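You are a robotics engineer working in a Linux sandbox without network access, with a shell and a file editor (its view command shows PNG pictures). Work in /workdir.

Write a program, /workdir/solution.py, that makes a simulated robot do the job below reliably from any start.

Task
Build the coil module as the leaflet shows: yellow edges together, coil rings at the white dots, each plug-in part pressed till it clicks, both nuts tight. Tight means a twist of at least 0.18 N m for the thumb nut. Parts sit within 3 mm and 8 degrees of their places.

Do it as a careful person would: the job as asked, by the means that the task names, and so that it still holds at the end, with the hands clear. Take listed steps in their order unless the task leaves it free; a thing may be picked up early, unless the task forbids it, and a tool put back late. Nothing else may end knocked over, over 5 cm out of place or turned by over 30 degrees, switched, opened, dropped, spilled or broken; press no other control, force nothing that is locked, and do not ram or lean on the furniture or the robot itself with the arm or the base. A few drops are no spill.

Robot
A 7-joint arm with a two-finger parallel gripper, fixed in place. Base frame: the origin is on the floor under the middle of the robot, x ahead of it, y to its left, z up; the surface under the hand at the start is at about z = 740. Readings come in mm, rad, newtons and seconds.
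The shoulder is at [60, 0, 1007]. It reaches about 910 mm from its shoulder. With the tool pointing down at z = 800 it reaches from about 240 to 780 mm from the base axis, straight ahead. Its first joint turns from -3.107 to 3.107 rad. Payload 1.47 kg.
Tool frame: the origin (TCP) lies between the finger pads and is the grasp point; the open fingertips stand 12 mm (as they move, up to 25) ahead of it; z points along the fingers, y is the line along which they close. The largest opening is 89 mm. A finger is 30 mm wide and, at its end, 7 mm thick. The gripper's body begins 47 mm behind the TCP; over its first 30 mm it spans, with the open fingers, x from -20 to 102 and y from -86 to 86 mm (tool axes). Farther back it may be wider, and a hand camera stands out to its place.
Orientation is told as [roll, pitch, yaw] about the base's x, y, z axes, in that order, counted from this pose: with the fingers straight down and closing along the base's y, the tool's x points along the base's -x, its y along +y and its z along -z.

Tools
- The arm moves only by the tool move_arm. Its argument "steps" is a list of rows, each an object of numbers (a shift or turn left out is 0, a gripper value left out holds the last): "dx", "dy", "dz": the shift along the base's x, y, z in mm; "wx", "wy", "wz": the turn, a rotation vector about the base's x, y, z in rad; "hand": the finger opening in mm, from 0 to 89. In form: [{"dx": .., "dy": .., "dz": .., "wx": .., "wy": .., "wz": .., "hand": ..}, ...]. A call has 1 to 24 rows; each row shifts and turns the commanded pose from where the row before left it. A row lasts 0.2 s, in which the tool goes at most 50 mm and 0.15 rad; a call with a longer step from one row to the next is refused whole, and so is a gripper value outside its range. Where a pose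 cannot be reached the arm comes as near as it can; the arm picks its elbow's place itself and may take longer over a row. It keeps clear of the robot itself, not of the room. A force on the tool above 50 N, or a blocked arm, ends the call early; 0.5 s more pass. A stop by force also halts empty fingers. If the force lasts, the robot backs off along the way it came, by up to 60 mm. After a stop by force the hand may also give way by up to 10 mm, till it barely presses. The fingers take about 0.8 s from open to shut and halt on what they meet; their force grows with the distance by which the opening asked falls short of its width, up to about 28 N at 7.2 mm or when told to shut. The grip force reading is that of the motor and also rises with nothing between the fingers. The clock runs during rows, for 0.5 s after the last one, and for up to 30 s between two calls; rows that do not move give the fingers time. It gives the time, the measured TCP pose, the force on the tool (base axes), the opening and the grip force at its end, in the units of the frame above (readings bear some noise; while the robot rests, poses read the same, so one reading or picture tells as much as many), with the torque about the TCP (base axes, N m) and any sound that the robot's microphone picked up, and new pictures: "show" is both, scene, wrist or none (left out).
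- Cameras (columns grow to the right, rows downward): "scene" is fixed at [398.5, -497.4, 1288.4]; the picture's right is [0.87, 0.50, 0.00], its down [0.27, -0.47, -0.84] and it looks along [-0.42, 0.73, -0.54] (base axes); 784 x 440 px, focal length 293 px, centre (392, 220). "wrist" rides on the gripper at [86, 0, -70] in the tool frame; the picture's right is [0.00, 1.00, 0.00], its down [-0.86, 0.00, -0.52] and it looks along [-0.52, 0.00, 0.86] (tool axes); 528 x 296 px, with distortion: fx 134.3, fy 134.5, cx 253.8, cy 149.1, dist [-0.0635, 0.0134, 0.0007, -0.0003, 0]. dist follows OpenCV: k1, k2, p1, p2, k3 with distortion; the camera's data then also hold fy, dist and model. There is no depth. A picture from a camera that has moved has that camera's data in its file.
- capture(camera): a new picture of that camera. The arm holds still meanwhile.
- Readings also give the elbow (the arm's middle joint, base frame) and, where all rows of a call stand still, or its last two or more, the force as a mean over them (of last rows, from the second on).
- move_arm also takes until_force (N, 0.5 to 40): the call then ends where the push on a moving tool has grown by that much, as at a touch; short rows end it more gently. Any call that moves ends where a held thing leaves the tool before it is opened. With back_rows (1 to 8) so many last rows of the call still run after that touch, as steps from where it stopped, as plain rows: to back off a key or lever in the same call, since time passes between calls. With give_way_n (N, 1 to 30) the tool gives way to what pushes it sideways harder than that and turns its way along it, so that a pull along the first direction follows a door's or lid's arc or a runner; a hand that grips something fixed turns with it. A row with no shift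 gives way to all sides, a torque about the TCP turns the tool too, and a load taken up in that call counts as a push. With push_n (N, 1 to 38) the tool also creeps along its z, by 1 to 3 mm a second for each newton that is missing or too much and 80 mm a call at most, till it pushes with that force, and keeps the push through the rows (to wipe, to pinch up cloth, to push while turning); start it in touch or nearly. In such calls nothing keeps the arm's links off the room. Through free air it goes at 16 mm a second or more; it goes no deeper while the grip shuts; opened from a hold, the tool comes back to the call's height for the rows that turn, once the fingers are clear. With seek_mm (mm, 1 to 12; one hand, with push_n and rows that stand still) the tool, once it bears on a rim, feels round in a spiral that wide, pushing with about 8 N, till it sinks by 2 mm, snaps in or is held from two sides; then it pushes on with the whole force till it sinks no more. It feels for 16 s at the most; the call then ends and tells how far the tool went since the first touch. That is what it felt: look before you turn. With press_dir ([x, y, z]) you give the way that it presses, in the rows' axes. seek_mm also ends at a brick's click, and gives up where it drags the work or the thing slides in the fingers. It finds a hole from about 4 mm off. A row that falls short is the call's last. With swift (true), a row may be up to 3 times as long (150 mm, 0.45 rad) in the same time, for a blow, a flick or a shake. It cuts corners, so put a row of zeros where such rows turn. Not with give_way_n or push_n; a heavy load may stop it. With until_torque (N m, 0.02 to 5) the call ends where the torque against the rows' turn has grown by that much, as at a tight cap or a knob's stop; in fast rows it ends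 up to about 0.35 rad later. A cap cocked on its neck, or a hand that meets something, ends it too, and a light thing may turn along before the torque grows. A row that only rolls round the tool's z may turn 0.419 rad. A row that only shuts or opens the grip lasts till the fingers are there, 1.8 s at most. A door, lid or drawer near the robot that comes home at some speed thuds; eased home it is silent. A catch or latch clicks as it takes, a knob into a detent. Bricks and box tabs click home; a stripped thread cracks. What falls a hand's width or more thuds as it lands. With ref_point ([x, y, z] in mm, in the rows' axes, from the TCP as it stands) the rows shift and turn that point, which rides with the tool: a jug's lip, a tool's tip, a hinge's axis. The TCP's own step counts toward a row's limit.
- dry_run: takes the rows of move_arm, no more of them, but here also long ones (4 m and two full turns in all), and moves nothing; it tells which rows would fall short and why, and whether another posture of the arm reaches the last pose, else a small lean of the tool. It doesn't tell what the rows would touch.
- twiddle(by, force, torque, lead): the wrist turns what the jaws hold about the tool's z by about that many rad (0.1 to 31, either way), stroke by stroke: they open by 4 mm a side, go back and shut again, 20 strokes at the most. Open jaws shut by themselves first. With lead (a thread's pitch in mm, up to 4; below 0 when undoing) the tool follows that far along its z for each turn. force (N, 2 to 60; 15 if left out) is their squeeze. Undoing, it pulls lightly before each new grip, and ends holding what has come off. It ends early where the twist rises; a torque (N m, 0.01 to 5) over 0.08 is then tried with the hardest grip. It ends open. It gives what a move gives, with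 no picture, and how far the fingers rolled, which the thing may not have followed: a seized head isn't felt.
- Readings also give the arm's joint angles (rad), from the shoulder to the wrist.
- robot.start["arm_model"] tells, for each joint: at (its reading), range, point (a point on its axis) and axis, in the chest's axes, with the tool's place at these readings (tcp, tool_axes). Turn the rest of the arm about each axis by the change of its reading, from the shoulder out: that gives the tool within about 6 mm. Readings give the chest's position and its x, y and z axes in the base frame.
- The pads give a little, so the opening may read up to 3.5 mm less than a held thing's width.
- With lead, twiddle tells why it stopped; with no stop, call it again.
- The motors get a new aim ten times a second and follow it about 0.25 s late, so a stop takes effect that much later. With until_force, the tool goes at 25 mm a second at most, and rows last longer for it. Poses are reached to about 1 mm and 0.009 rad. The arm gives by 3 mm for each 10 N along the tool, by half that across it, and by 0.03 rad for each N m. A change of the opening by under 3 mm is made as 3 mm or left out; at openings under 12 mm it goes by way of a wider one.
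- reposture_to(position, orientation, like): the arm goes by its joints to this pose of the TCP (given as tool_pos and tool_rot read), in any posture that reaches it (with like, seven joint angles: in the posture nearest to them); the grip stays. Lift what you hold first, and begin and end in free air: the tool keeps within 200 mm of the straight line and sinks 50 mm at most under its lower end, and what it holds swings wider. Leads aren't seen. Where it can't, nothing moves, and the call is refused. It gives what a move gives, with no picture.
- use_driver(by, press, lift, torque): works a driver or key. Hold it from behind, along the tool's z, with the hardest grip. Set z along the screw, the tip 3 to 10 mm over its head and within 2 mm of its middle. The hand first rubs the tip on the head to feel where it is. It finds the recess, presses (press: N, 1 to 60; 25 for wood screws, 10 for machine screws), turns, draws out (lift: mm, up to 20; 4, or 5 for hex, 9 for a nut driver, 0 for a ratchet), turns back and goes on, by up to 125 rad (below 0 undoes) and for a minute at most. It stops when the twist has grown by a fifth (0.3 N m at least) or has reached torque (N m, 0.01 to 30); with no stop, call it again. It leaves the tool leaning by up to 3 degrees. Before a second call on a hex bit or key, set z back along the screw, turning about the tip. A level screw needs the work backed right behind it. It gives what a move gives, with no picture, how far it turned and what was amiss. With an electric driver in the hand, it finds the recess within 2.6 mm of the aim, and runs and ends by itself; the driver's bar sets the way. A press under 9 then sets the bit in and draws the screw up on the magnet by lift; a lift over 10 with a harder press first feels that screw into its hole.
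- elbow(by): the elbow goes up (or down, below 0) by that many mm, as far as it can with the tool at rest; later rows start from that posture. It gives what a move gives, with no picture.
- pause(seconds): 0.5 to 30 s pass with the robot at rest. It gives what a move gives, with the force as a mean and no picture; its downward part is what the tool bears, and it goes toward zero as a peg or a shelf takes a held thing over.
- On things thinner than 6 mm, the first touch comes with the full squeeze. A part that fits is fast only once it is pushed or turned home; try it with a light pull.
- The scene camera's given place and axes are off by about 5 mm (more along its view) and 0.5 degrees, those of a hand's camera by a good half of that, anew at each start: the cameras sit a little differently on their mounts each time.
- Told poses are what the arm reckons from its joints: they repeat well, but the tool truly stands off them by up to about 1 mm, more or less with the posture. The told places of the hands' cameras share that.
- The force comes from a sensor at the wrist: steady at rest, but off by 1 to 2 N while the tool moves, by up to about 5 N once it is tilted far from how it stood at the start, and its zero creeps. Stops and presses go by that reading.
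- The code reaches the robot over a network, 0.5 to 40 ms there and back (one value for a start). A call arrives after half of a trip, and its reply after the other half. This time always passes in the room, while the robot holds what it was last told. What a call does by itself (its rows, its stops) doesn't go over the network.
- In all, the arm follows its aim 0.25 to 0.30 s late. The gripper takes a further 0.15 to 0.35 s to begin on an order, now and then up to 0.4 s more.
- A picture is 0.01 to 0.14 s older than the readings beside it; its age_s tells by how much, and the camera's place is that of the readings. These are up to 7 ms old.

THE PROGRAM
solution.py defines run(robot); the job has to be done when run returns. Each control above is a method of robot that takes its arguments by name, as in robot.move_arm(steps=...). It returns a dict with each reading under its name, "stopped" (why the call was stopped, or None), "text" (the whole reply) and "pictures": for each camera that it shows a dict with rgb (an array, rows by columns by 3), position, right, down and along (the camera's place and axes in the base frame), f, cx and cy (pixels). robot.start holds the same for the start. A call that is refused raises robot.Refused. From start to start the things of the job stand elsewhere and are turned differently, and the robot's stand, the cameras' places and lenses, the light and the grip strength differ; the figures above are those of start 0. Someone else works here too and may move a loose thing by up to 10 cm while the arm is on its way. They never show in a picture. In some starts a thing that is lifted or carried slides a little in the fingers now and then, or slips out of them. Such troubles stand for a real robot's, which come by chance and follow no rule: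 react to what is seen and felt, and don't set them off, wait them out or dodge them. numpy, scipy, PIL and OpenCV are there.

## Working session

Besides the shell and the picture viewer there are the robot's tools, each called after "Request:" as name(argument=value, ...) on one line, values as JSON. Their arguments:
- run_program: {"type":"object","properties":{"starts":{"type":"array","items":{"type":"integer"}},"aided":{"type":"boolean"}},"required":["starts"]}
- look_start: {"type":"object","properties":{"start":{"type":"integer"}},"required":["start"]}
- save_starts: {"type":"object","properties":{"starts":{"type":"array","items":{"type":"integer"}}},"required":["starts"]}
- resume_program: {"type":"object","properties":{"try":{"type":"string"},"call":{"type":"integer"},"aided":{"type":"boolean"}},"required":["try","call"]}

Start 0 reads:
time: 0.0
tool_pos: [242.6, 455.1, 1092.8]
tool_rot: [0.0, 0.0, 0.0]
contact_force: [0.0, 0.0, 0.0]
moment: [0.0, 0.0, 0.0]
finger_gap: 88.9
finger_force: 0.1
joint angles: [1.182, 0.045, 0.007, 1.627, 0.0, 1.468, -1.951]
elbow: [84.8, 61.1, 1297.1]
chest position: [-0.1, 0.1, 1006.9]
chest axes: [[1.0, -0.0002, 0.0], [0.0002, 1.0, 0.0], [0.0, 0.0, 1.0]]
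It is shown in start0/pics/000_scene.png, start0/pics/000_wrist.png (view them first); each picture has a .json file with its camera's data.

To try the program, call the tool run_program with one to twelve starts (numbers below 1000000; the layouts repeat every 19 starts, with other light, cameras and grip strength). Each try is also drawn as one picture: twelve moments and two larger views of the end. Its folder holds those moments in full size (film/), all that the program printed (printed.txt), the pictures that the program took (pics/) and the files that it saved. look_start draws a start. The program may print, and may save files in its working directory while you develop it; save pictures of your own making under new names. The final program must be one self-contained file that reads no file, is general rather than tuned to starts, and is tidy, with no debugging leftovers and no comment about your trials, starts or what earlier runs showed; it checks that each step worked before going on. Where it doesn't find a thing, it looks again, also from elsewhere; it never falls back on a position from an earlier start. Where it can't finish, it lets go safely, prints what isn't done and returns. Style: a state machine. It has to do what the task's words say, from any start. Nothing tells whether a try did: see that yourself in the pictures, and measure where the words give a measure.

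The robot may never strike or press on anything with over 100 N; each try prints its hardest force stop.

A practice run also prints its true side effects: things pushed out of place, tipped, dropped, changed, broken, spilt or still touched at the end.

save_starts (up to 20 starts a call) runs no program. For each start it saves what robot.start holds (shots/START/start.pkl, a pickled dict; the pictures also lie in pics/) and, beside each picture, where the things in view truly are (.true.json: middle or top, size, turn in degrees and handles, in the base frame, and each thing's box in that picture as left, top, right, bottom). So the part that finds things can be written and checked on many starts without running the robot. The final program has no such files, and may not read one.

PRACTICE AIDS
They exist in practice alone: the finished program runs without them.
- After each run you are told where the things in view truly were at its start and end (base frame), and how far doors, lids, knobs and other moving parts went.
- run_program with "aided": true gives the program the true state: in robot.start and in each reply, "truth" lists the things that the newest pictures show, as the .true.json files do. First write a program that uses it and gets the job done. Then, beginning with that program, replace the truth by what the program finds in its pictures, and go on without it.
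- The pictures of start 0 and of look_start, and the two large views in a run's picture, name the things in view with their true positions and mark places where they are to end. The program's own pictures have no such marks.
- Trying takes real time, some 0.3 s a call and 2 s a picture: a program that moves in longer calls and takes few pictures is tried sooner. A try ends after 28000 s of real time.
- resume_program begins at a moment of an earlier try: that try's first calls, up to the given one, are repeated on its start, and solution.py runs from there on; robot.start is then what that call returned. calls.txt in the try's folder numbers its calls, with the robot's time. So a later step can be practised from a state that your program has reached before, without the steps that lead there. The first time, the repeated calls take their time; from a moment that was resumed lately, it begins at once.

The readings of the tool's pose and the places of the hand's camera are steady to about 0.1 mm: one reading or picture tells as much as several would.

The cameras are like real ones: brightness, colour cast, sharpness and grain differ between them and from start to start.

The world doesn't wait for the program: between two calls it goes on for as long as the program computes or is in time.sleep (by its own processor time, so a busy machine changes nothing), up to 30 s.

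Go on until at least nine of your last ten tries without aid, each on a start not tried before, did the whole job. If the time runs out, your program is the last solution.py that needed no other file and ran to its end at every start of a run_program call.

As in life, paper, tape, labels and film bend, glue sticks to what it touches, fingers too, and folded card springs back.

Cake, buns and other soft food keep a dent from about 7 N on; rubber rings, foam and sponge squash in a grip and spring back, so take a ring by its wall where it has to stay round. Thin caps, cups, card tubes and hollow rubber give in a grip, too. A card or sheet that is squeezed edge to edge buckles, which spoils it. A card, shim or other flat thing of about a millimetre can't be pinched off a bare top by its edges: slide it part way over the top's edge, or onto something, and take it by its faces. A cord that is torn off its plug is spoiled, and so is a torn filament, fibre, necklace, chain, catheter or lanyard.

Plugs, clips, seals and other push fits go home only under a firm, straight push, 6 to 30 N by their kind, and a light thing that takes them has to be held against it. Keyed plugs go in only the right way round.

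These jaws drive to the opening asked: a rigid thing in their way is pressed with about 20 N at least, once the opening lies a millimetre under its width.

```bash
cd /workdir; ls -laR . | head -50; cat start0/pics/*.json; nproc; free -g
```

```text
.:
total 16
drwxr-xr-x  4 agent agent 4096 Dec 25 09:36 .
drwxr-xr-x 22 root  root  4096 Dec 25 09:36 ..
drwxr-xr-x  2 agent agent 4096 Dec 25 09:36 pics
drwxr-xr-x  3 agent agent 4096 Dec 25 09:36 start0

./pics:
total 8
drwxr-xr-x 2 agent agent 4096 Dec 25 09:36 .
drwxr-xr-x 4 agent agent 4096 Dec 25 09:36 ..

./start0:
total 12
drwxr-xr-x 3 agent agent 4096 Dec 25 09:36 .
drwxr-xr-x 4 agent agent 4096 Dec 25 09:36 ..
drwxr-xr-x 2 agent agent 4096 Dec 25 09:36 pics

./start0/pics:
total 816
drwxr-xr-x 2 agent agent   4096 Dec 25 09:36 .
drwxr-xr-x 3 agent agent   4096 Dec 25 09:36 ..
-rw-r--r-- 1 agent agent    195 Jan  1  1970 000_scene.json
-rw-r--r-- 1 agent agent 554602 Jan  1  1970 000_scene.png
-rw-r--r-- 1 agent agent    273 Jan  1  1970 000_wrist.json
-rw-r--r-- 1 agent agent 259369 Jan  1  1970 000_wrist.png
{"position": [398.5, -497.4, 1288.4], "right": [0.8688, 0.4952, 0.0], "down": [0.268, -0.4702, -0.8409], "along": [-0.4164, 0.7305, -0.5413], "f": 293.2, "cx": 392.0, "cy": 220.0, "age_s": 0.022}{"position": [156.6, 455.2, 1162.0], "right": [0.0017, 1.0, 0.0004], "down": [0.8558, -0.0017, 0.5173], "along": [0.5173, -0.0006, -0.8558], "f": 134.3, "cx": 253.8, "cy": 149.1, "fy": 134.5, "dist": [-0.0635, 0.0134, 0.0007, -0.0003, 0], "model": "radial", "age_s": 0.014}2
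               total        used        free      shared  buff/cache   available
Mem:               3           0           3           0           0           3
Swap:              0           0           0
```

View /workdir/start0/pics/000_scene.png

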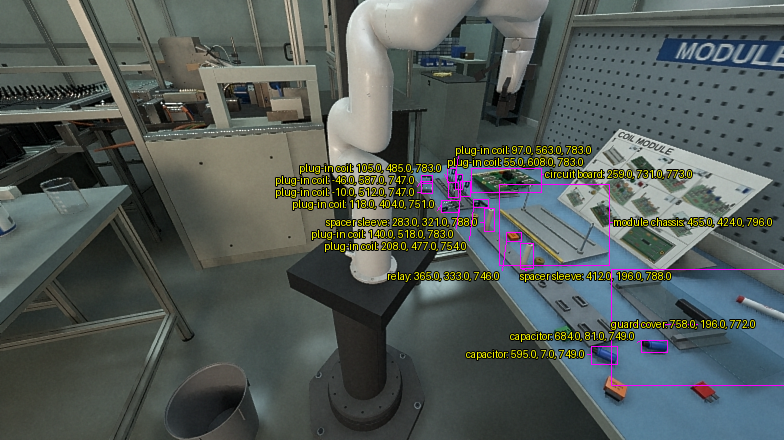

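View /workdir/start0/pics/000_wrist.png

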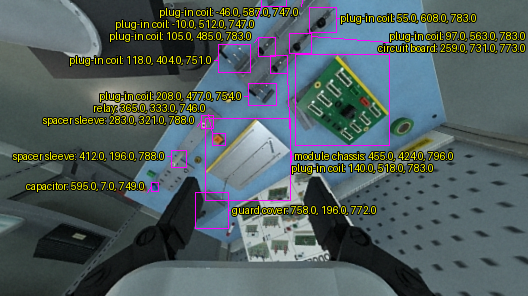

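Request:
save_starts(starts=[0,1,2,3,4,5,6,7,8,9,10,11,12,13,14,15,16,17,18])

```text
shots/0: start.pkl, pics/000_scene.true.json, pics/000_wrist.true.json
shots/1: start.pkl, pics/000_scene.true.json, pics/000_wrist.true.json
shots/2: start.pkl, pics/000_scene.true.json, pics/000_wrist.true.json
shots/3: start.pkl, pics/000_scene.true.json, pics/000_wrist.true.json
shots/4: start.pkl, pics/000_scene.true.json, pics/000_wrist.true.json
shots/5: start.pkl, pics/000_scene.true.json, pics/000_wrist.true.json
shots/6: start.pkl, pics/000_scene.true.json, pics/000_wrist.true.json
shots/7: start.pkl, pics/000_scene.true.json, pics/000_wrist.true.json
shots/8: start.pkl, pics/000_scene.true.json, pics/000_wrist.true.json
shots/9: start.pkl, pics/000_scene.true.json, pics/000_wrist.true.json
shots/10: start.pkl, pics/000_scene.true.json, pics/000_wrist.true.json
shots/11: start.pkl, pics/000_scene.true.json, pics/000_wrist.true.json
shots/12: start.pkl, pics/000_scene.true.json, pics/000_wrist.true.json
shots/13: start.pkl, pics/000_scene.true.json, pics/000_wrist.true.json
shots/14: start.pkl, pics/000_scene.true.json, pics/000_wrist.true.json
shots/15: start.pkl, pics/000_scene.true.json, pics/000_wrist.true.json
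shots/16: start.pkl, pics/000_scene.true.json, pics/000_wrist.true.json
shots/17: start.pkl, pics/000_scene.true.json, pics/000_wrist.true.json
shots/18: start.pkl, pics/000_scene.true.json, pics/000_wrist.true.json
```

Request:
look_start(start=1)

```text
time: 0.0
tool_pos: [399.0, 247.9, 1125.8]
tool_rot: [-0.002, 0.0, 0.002]
contact_force: [0.0, 0.0, 0.0]
moment: [0.0, 0.0, 0.0]
finger_gap: 88.9
finger_force: 0.0
joint angles: [0.705, -0.178, -0.065, 1.777, -0.012, 1.545, -2.501]
elbow: [62.1, -3.0, 1305.0]
chest position: [0.1, -0.2, 1007.0]
chest axes: [[1.0, -0.0002, 0.0], [0.0002, 1.0, 0.0], [0.0, 0.0, 1.0]]
pictures: runs/002_start1/pics/000_scene.png, runs/002_start1/pics/000_wrist.png
```

```bash
cd /workdir; cat shots/0/pics/000_scene.true.json; echo; cat shots/0/pics/000_wrist.true.json; ls shots/0/pics; python3 -c "
import pickle
d=pickle.load(open('shots/0/start.pkl','rb'))
for k,v in d.items():
    if k=='pictures':
        for c,p in v.items(): print(c,{a:(b if a!='rgb' else b.shape) for a,b in p.items()})
    else: print(k,v)
"; python3 -V; pip list 2>/dev/null
```

```text
{"time_s": 0.0, "things": [{"name": "module chassis", "centre": [455.0, 424.0, 796.0], "size": [290.0, 174.0, 113.0], "yaw": -43.0, "tilt": 0, "foot_top_z": [740.0, 853.0], "box": [499, 184, 609, 265]}, {"name": "circuit board", "centre": [259.0, 731.0, 773.0], "size": [270.0, 150.0, 34.0], "yaw": -123.0, "tilt": 6, "foot_top_z": [740.0, 807.0], "box": [471, 168, 541, 192]}, {"name": "spacer sleeve", "centre": [283.0, 321.0, 788.0], "size": [15.0, 14.0, 76.0], "yaw": -44.0, "tilt": 0, "foot_top_z": [750.0, 826.0], "box": [484, 208, 494, 231]}, {"name": "spacer sleeve", "centre": [412.0, 196.0, 788.0], "size": [15.0, 14.0, 76.0], "yaw": -44.0, "tilt": 0, "foot_top_z": [750.0, 826.0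], "box": [520, 243, 533, 268]}, {"name": "guard cover", "centre": [758.0, 196.0, 772.0], "size": [274.0, 130.0, 26.0], "yaw": 135.0, "tilt": 0, "foot_top_z": [759.0, 785.0], "box": [611, 269, 784, 385]}, {"name": "plug-in coil", "centre": [-46.0, 587.0, 747.0], "size": [46.0, 17.0, 67.0], "yaw": 23.0, "tilt": 84, "foot_top_z": [736.0, 759.0], "box": [421, 175, 432, 183]}, {"name": "plug-in coil", "centre": [-10.0, 512.0, 747.0], "size": [46.0, 17.0, 67.0], "yaw": -159.0, "tilt": 84, "foot_top_z": [736.0, 759.0], "box": [421, 181, 432, 193]}, {"name": "plug-in coil", "centre": [105.0, 485.0, 783.0], "size": [46.0, 17.0, 67.0], "yaw": -47.0, "tilt": 0, "foot_top_z": [750.0, 817.0], "box": [448, 182, 458, 197]}, {"name": "plug-in coil", "centre": [118.0, 404.0, 751.0], "size": [46.0, 17.0, 67.0], "yaw": -46.0, "tilt": 96, "foot_top_z": [739.0, 763.0], "box": [441, 200, 459, 212]}, {"name": "plug-in coil", "centre": [55.0, 608.0, 783.0], "size": [46.0, 17.0, 67.0], "yaw": -47.0, "tilt": 0, "foot_top_z": [750.0, 817.0], "box": [447, 168, 456, 182]}, {"name": "plug-in coil", "centre": [97.0, 563.0, 783.0], "size": [46.0, 17.0, 67.0], "yaw": -47.0, "tilt": 0, "foot_top_z": [750.0, 817.0], "box": [455, 174, 462, 189]}, {"name": "plug-in coil", "centre": [140.0, 518.0, 783.0], "size": [46.0, 17.0, 67.0], "yaw": -47.0, "tilt": 0, "foot_top_z": [750.0, 817.0], "box": [460, 181, 470, 196]}, {"name": "plug-in coil", "centre": [208.0, 477.0, 754.0], "size": [46.0, 17.0, 67.0], "yaw": -39.0, "tilt": 71, "foot_top_z": [736.0, 773.0], "box": [473, 199, 488, 207]}, {"name": "capacitor", "centre": [684.0, 81.0, 749.0], "size": [18.0, 18.0, 39.0], "yaw": -162.0, "tilt": 90, "foot_top_z": [740.0, 758.0], "box": [641, 340, 667, 352]}, {"name": "capacitor", "centre": [595.0, 7.0, 749.0], "size":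 [18.0, 18.0, 39.0], "yaw": 176.0, "tilt": 90, "foot_top_z": [740.0, 758.0], "box": [591, 346, 617, 364]}, {"name": "relay", "centre": [365.0, 333.0, 746.0], "size": [29.0, 13.0, 34.0], "yaw": -49.0, "tilt": 90, "foot_top_z": [740.0, 753.0], "box": [506, 232, 521, 241]}]}
{"time_s": 0.0, "things": [{"name": "module chassis", "centre": [455.0, 424.0, 796.0], "size": [290.0, 174.0, 113.0], "yaw": -43.0, "tilt": 0, "foot_top_z": [740.0, 853.0], "box": [205, 118, 290, 200]}, {"name": "circuit board", "centre": [259.0, 731.0, 773.0], "size": [270.0, 150.0, 34.0], "yaw": -123.0, "tilt": 6, "foot_top_z": [740.0, 807.0], "box": [295, 54, 389, 145]}, {"name": "spacer sleeve", "centre": [283.0, 321.0, 788.0], "size": [15.0, 14.0, 76.0], "yaw": -44.0, "tilt": 0, "foot_top_z": [750.0, 826.0], "box": [201, 115, 213, 128]}, {"name": "spacer sleeve", "centre": [412.0, 196.0, 788.0], "size": [15.0, 14.0, 76.0], "yaw": -44.0, "tilt": 0, "foot_top_z": [750.0, 826.0], "box": [171, 150, 186, 167]}, {"name": "guard cover", "centre": [758.0, 196.0, 772.0], "size": [274.0, 130.0, 26.0], "yaw": 135.0, "tilt": 0, "foot_top_z": [759.0, 785.0], "box": [195, 192, 228, 228]}, {"name": "plug-in coil", "centre": [-46.0, 587.0, 747.0], "size": [46.0, 17.0, 67.0], "yaw": 23.0, "tilt": 84, "foot_top_z": [736.0, 759.0], "box": [305, -28, 322, -17]}, {"name": "plug-in coil", "centre": [-10.0, 512.0, 747.0], "size": [46.0, 17.0, 67.0], "yaw": -159.0, "tilt": 84, "foot_top_z": [736.0, 759.0], "box": [261, -29, 286, 6]}, {"name": "plug-in coil", "centre": [105.0, 485.0, 783.0], "size": [46.0, 17.0, 67.0], "yaw": -47.0, "tilt": 0, "foot_top_z": [750.0, 817.0], "box": [258, 37, 275, 56]}, {"name": "plug-in coil", "centre": [118.0, 404.0, 751.0], "size": [46.0, 17.0, 67.0], "yaw": -46.0, "tilt": 96, "foot_top_z":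 [739.0, 763.0], "box": [218, 44, 250, 72]}, {"name": "plug-in coil", "centre": [55.0, 608.0, 783.0], "size": [46.0, 17.0, 67.0], "yaw": -47.0, "tilt": 0, "foot_top_z": [750.0, 817.0], "box": [309, 7, 336, 32]}, {"name": "plug-in coil", "centre": [97.0, 563.0, 783.0], "size": [46.0, 17.0, 67.0], "yaw": -47.0, "tilt": 0, "foot_top_z": [750.0, 817.0], "box": [289, 33, 311, 53]}, {"name": "plug-in coil", "centre": [140.0, 518.0, 783.0], "size": [46.0, 17.0, 67.0], "yaw": -47.0, "tilt": 0, "foot_top_z": [750.0, 817.0], "box": [270, 55, 287, 73]}, {"name": "plug-in coil", "centre": [208.0, 477.0, 754.0], "size": [46.0, 17.0, 67.0], "yaw": -39.0, "tilt": 71, "foot_top_z": [736.0, 773.0], "box": [248, 83, 276, 105]}, {"name": "capacitor", "centre": [684.0, 81.0, 749.0], "size": [18.0, 18.0, 39.0], "yaw": -162.0, "tilt": 90, "foot_top_z": [740.0, 758.0]}, {"name": "capacitor", "centre": [595.0, 7.0, 749.0], "size": [18.0, 18.0, 39.0], "yaw": 176.0, "tilt": 90, "foot_top_z": [740.0, 758.0], "box": [151, 182, 158, 191]}, {"name": "relay", "centre": [365.0, 333.0, 746.0], "size": [29.0, 13.0, 34.0], "yaw": -49.0, "tilt": 90, "foot_top_z": [740.0, 753.0], "box": [212, 133, 225, 145]}]}000_scene.json
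000_scene.png
000_scene.true.json
000_wrist.json
000_wrist.png
000_wrist.true.json
stopped None
text time: 0.0
tool_pos: [242.6, 455.1, 1092.8]
tool_rot: [0.0, 0.0, 0.0]
contact_force: [0.0, 0.0, 0.0]
moment: [0.0, 0.0, 0.0]
finger_gap: 88.9
finger_force: 0.1
joint angles: [1.182, 0.045, 0.007, 1.627, 0.0, 1.468, -1.951]
elbow: [84.8, 61.1, 1297.1]
chest position: [-0.1, 0.1, 1006.9]
chest axes: [[1.0, -0.0002, 0.0], [0.0002, 1.0, 0.0], [0.0, 0.0, 1.0]]
time 0.0
tool_pos [242.6, 455.1, 1092.8]
tool_rot [0.0, 0.0, 0.0]
contact_force [0.0, 0.0, 0.0]
moment [0.0, 0.0, 0.0]
finger_gap 88.9
finger_force 0.1
joint angles [1.182, 0.045, 0.007, 1.627, 0.0, 1.468, -1.951]
elbow [84.8, 61.1, 1297.1]
chest position [-0.1, 0.1, 1006.9]
chest axes [[1.0, -0.0002, 0.0], [0.0002, 1.0, 0.0], [0.0, 0.0, 1.0]]
scene {'position': array([ 398.5, -497.4, 1288.4]), 'right': array([0.8688, 0.4952, 0.    ]), 'down': array([ 0.268 , -0.4702, -0.8409]), 'along': array([-0.4164,  0.7305, -0.5413]), 'f': 293.2, 'cx': 392.0, 'cy': 220.0, 'age_s': 0.022, 'rgb': (440, 784, 3)}
wrist {'position': array([ 156.6,  455.2, 1162. ]), 'right': array([1.7e-03, 1.0e+00, 4.0e-04]), 'down': array([ 0.8558, -0.0017,  0.5173]), 'along': array([ 5.173e-01, -6.000e-04, -8.558e-01]), 'f': 134.3, 'cx': 253.8, 'cy': 149.1, 'fy': 134.5, 'dist': array([-0.0635,  0.0134,  0.0007, -0.0003,  0.    ]), 'model': 'radial', 'age_s': 0.014, 'rgb': (296, 528, 3)}
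arm_model {'at': [1.18211, 0.04538, 0.00768, 1.62734, -0.00035, 1.46835, -1.95163], 'range': [[-3.05433, 3.05433], [-2.02458, 2.05949], [-3.05433, 3.05433], [-0.05236, 3.15905], [-3.05433, 3.05433], [-1.65806, 3.10669], [-3.05433, 3.05433]], 'point': [[60.0, 0.0, 0.0], [60.0, 0.0, 0.0], [65.0, 12.3, 292.7], [84.5, 61.0, 290.3], [214.2, 384.6, 332.5], [214.2, 384.6, 332.5], [242.4, 455.2, 235.6]], 'axis': [[0.0, 0.0, 1.0], [-0.9254, 0.379, 0.0], [0.0172, 0.042, 0.999], [-0.9283, 0.3718, 0.0004], [0.3698, 0.9235, -0.1018], [-0.9283, 0.3717, -0.0001], [0.0002, 0.0004, -1.0]], 'slides': [False, False, False, False, False, False, False], 'tcp': [242.5, 455.3, 85.8], 'tool_axes': [[-1.0, 0.0, -0.0002], [0.0, 1.0, 0.0004], [0.0002, 0.0004, -1.0]]}
Python 3.13.15
```

View /workdir/runs/002_start1/pics/000_scene.png

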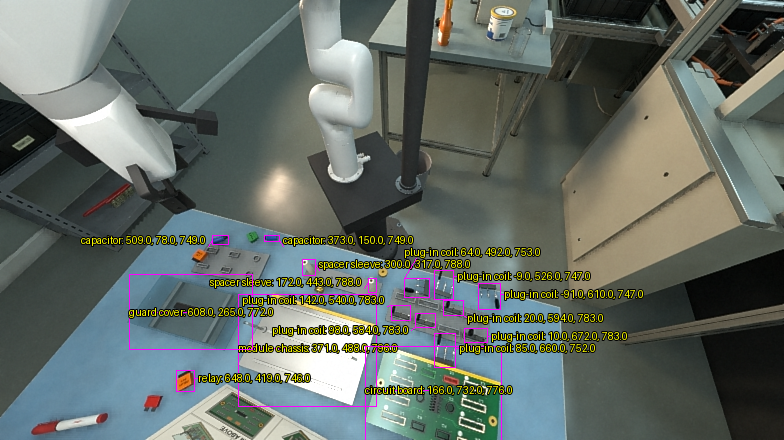

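View /workdir/runs/002_start1/pics/000_wrist.png

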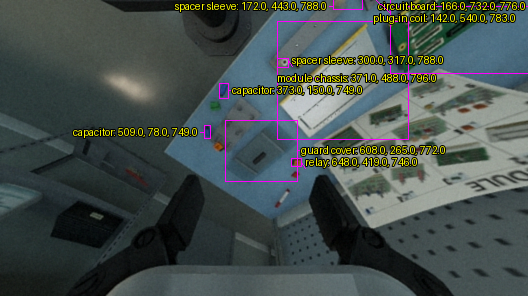

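```bash
cd /workdir; mkdir -p v; cat > mont.py <<'E'
import sys
from PIL import Image, ImageDraw
def mont(files,out,cols=2,scale=1,labels=None):
    ims=[Image.open(f).convert('RGB') if isinstance(f,str) else Image.fromarray(f) for f in files]
    ims=[i.resize((int(i.width*scale),int(i.height*scale)),Image.BICUBIC) for i in ims]
    w=max(i.width for i in ims);h=max(i.height for i in ims)
    rows=(len(ims)+cols-1)//cols
    M=Image.new('RGB',(w*cols,h*rows))
    for k,i in enumerate(ims):
        M.paste(i,((k%cols)*w,(k//cols)*h))
        l=labels[k] if labels else (files[k] if isinstance(files[k],str) else str(k))
        ImageDraw.Draw(M).text(((k%cols)*w+3,(k//cols)*h+3),str(l)[-40:],fill=(255,255,0))
    M.save(out)
if __name__=='__main__':
    mont(sys.argv[4:],sys.argv[1],int(sys.argv[2]),float(sys.argv[3]))
E
python3 mont.py v/a.png 2 1 shots/{0,1,2,3,4,5}/pics/000_scene.png
python3 mont.py v/b.png 3 1 shots/{0,1,2,3,4,5,6,7,8,9,10,11}/pics/000_wrist.png
python3 - <<'E'
import pickle,json
for s in range(19):
    d=pickle.load(open(f'/workdir/shots/{s}/start.pkl','rb'))
    t=json.load(open(f'/workdir/shots/{s}/pics/000_scene.true.json'))['things']
    t2=json.load(open(f'/workdir/shots/{s}/pics/000_wrist.true.json'))['things']
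    ch=[x for x in t+t2 if x['name']=='module chassis']
    w=d['pictures']['wrist'];sc=d['pictures']['scene']
    print(s,d['tool_pos'],d['chest position'],ch[0]['centre'] if ch else None,ch[0]['yaw'] if ch else None,ch[0]['size'],sc['position'],sc['f'],w['f'],w['rgb'].shape,len(t),len(t2))
E
```

```text
0 [242.6, 455.1, 1092.8] [-0.1, 0.1, 1006.9] [455.0, 424.0, 796.0] -43.0 [290.0, 174.0, 113.0] [ 398.5 -497.4 1288.4] 293.2 134.3 (296, 528, 3) 16 16
1 [399.0, 247.9, 1125.8] [0.1, -0.2, 1007.0] [371.0, 488.0, 796.0] -45.0 [290.0, 174.0, 113.0] [ 219.1  648.3 1449.6] 259.8 134.3 (296, 528, 3) 16 16
2 [397.3, 353.1, 1109.0] [0.1, -0.0, 1007.0] [448.0, 444.0, 796.0] -41.0 [290.0, 174.0, 113.0] [ 398.7 -497.4 1288.2] 280.9 134.3 (296, 528, 3) 16 16
3 [48.0, 362.1, 1052.3] [-0.0, 0.1, 1007.1] [436.0, 444.0, 796.0] -50.0 [290.0, 174.0, 113.0] [ 399.8  500.5 1450.1] 235.9 134.3 (296, 528, 3) 16 16
4 [347.1, -305.8, 1109.1] [-0.2, -0.0, 1006.9] [646.0, -44.0, 796.0] -87.0 [290.0, 174.0, 113.0] [  52.3  647.7 1291.1] 292.5 134.3 (296, 528, 3) 16 16
5 [468.2, 206.0, 1119.0] [0.1, -0.1, 1007.0] [405.0, 399.0, 796.0] -48.0 [290.0, 174.0, 113.0] [ 399.5 -497.3 1451.4] 348.6 134.3 (296, 528, 3) 16 16
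6 [216.7, 410.6, 1094.3] [0.1, 0.0, 1007.1] [396.0, 467.0, 796.0] -46.0 [290.0, 174.0, 113.0] [ 399.5 -646.8 1448.9] 324.4 134.3 (296, 528, 3) 16 16
7 [329.6, 420.1, 1129.0] [0.1, 0.0, 1007.2] [462.0, 577.0, 796.0] -45.0 [290.0, 174.0, 113.0] [ 399.3 -496.8 1291.5] 300.4 134.3 (296, 528, 3) 16 16
8 [400.9, 229.8, 1056.1] [-0.1, 0.1, 1006.9] [477.0, 456.0, 796.0] -45.0 [290.0, 174.0, 113.0] [ 399.   648.5 1447.3] 303.7 134.3 (296, 528, 3) 16 16
9 [430.2, 316.0, 1032.1] [-0.1, -0.2, 1006.9] [482.0, 458.0, 796.0] -47.0 [290.0, 174.0, 113.0] [ 398.9 -497.  1288.7] 347.3 134.3 (296, 528, 3) 16 16
10 [57.2, 435.2, 1050.9] [-0.0, 0.0, 1007.0] [398.0, 479.0, 796.0] -49.0 [290.0, 174.0, 113.0] [  51.3  649.6 1290.3] 235.9 134.3 (296, 528, 3) 16 16
11 [406.9, 220.7, 1059.4] [0.2, -0.1, 1007.1] [414.0, 403.0, 796.0] -43.0 [290.0, 174.0, 113.0] [ 399.2 -497.3 1288.3] 364.9 134.3 (296, 528, 3) 16 16
12 [404.7, 275.7, 1072.8] [-0.1, 0.1, 1007.1] [441.0, 411.0, 796.0] -47.0 [290.0, 174.0, 113.0] [  50.3  648.5 1447.2] 254.2 134.3 (296, 528, 3) 16 16
13 [363.0, 78.1, 1095.6] [-0.0, -0.2, 1007.1] [474.0, 509.0, 796.0] -44.0 [290.0, 174.0, 113.0] [  51.7  500.  1447.3] 272.2 134.3 (296, 528, 3) 16 16
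14 [460.4, 47.9, 1041.4] [0.2, 0.1, 1007.0] [477.0, 385.0, 796.0] -45.0 [290.0, 174.0, 113.0] [ 221.3  499.3 1447.2] 242.2 134.3 (296, 528, 3) 16 16
15 [336.8, 338.7, 1118.0] [0.0, 0.2, 1006.9] [301.0, 491.0, 796.0] -45.0 [290.0, 174.0, 113.0] [ 401.4 -497.7 1450.3] 268.4 134.3 (296, 528, 3) 16 16
16 [24.4, 360.2, 1125.1] [0.1, 0.0, 1007.1] [479.0, 510.0, 796.0] -41.0 [290.0, 174.0, 113.0] [ 399.6  648.7 1447.1] 235.9 134.3 (296, 528, 3) 16 16
17 [391.8, 4.2, 1048.1] [0.1, -0.2, 1006.8] [492.0, 414.0, 796.0] -42.0 [290.0, 174.0, 113.0] [ 399.4  498.6 1447.2] 292.6 134.3 (296, 528, 3) 16 16
18 [264.1, 377.1, 1041.8] [-0.0, -0.2, 1007.0] [405.0, 432.0, 796.0] -45.0 [290.0, 174.0, 113.0] [ 399.5  648.9 1449.2] 282.9 134.3 (296, 528, 3) 16 16
```

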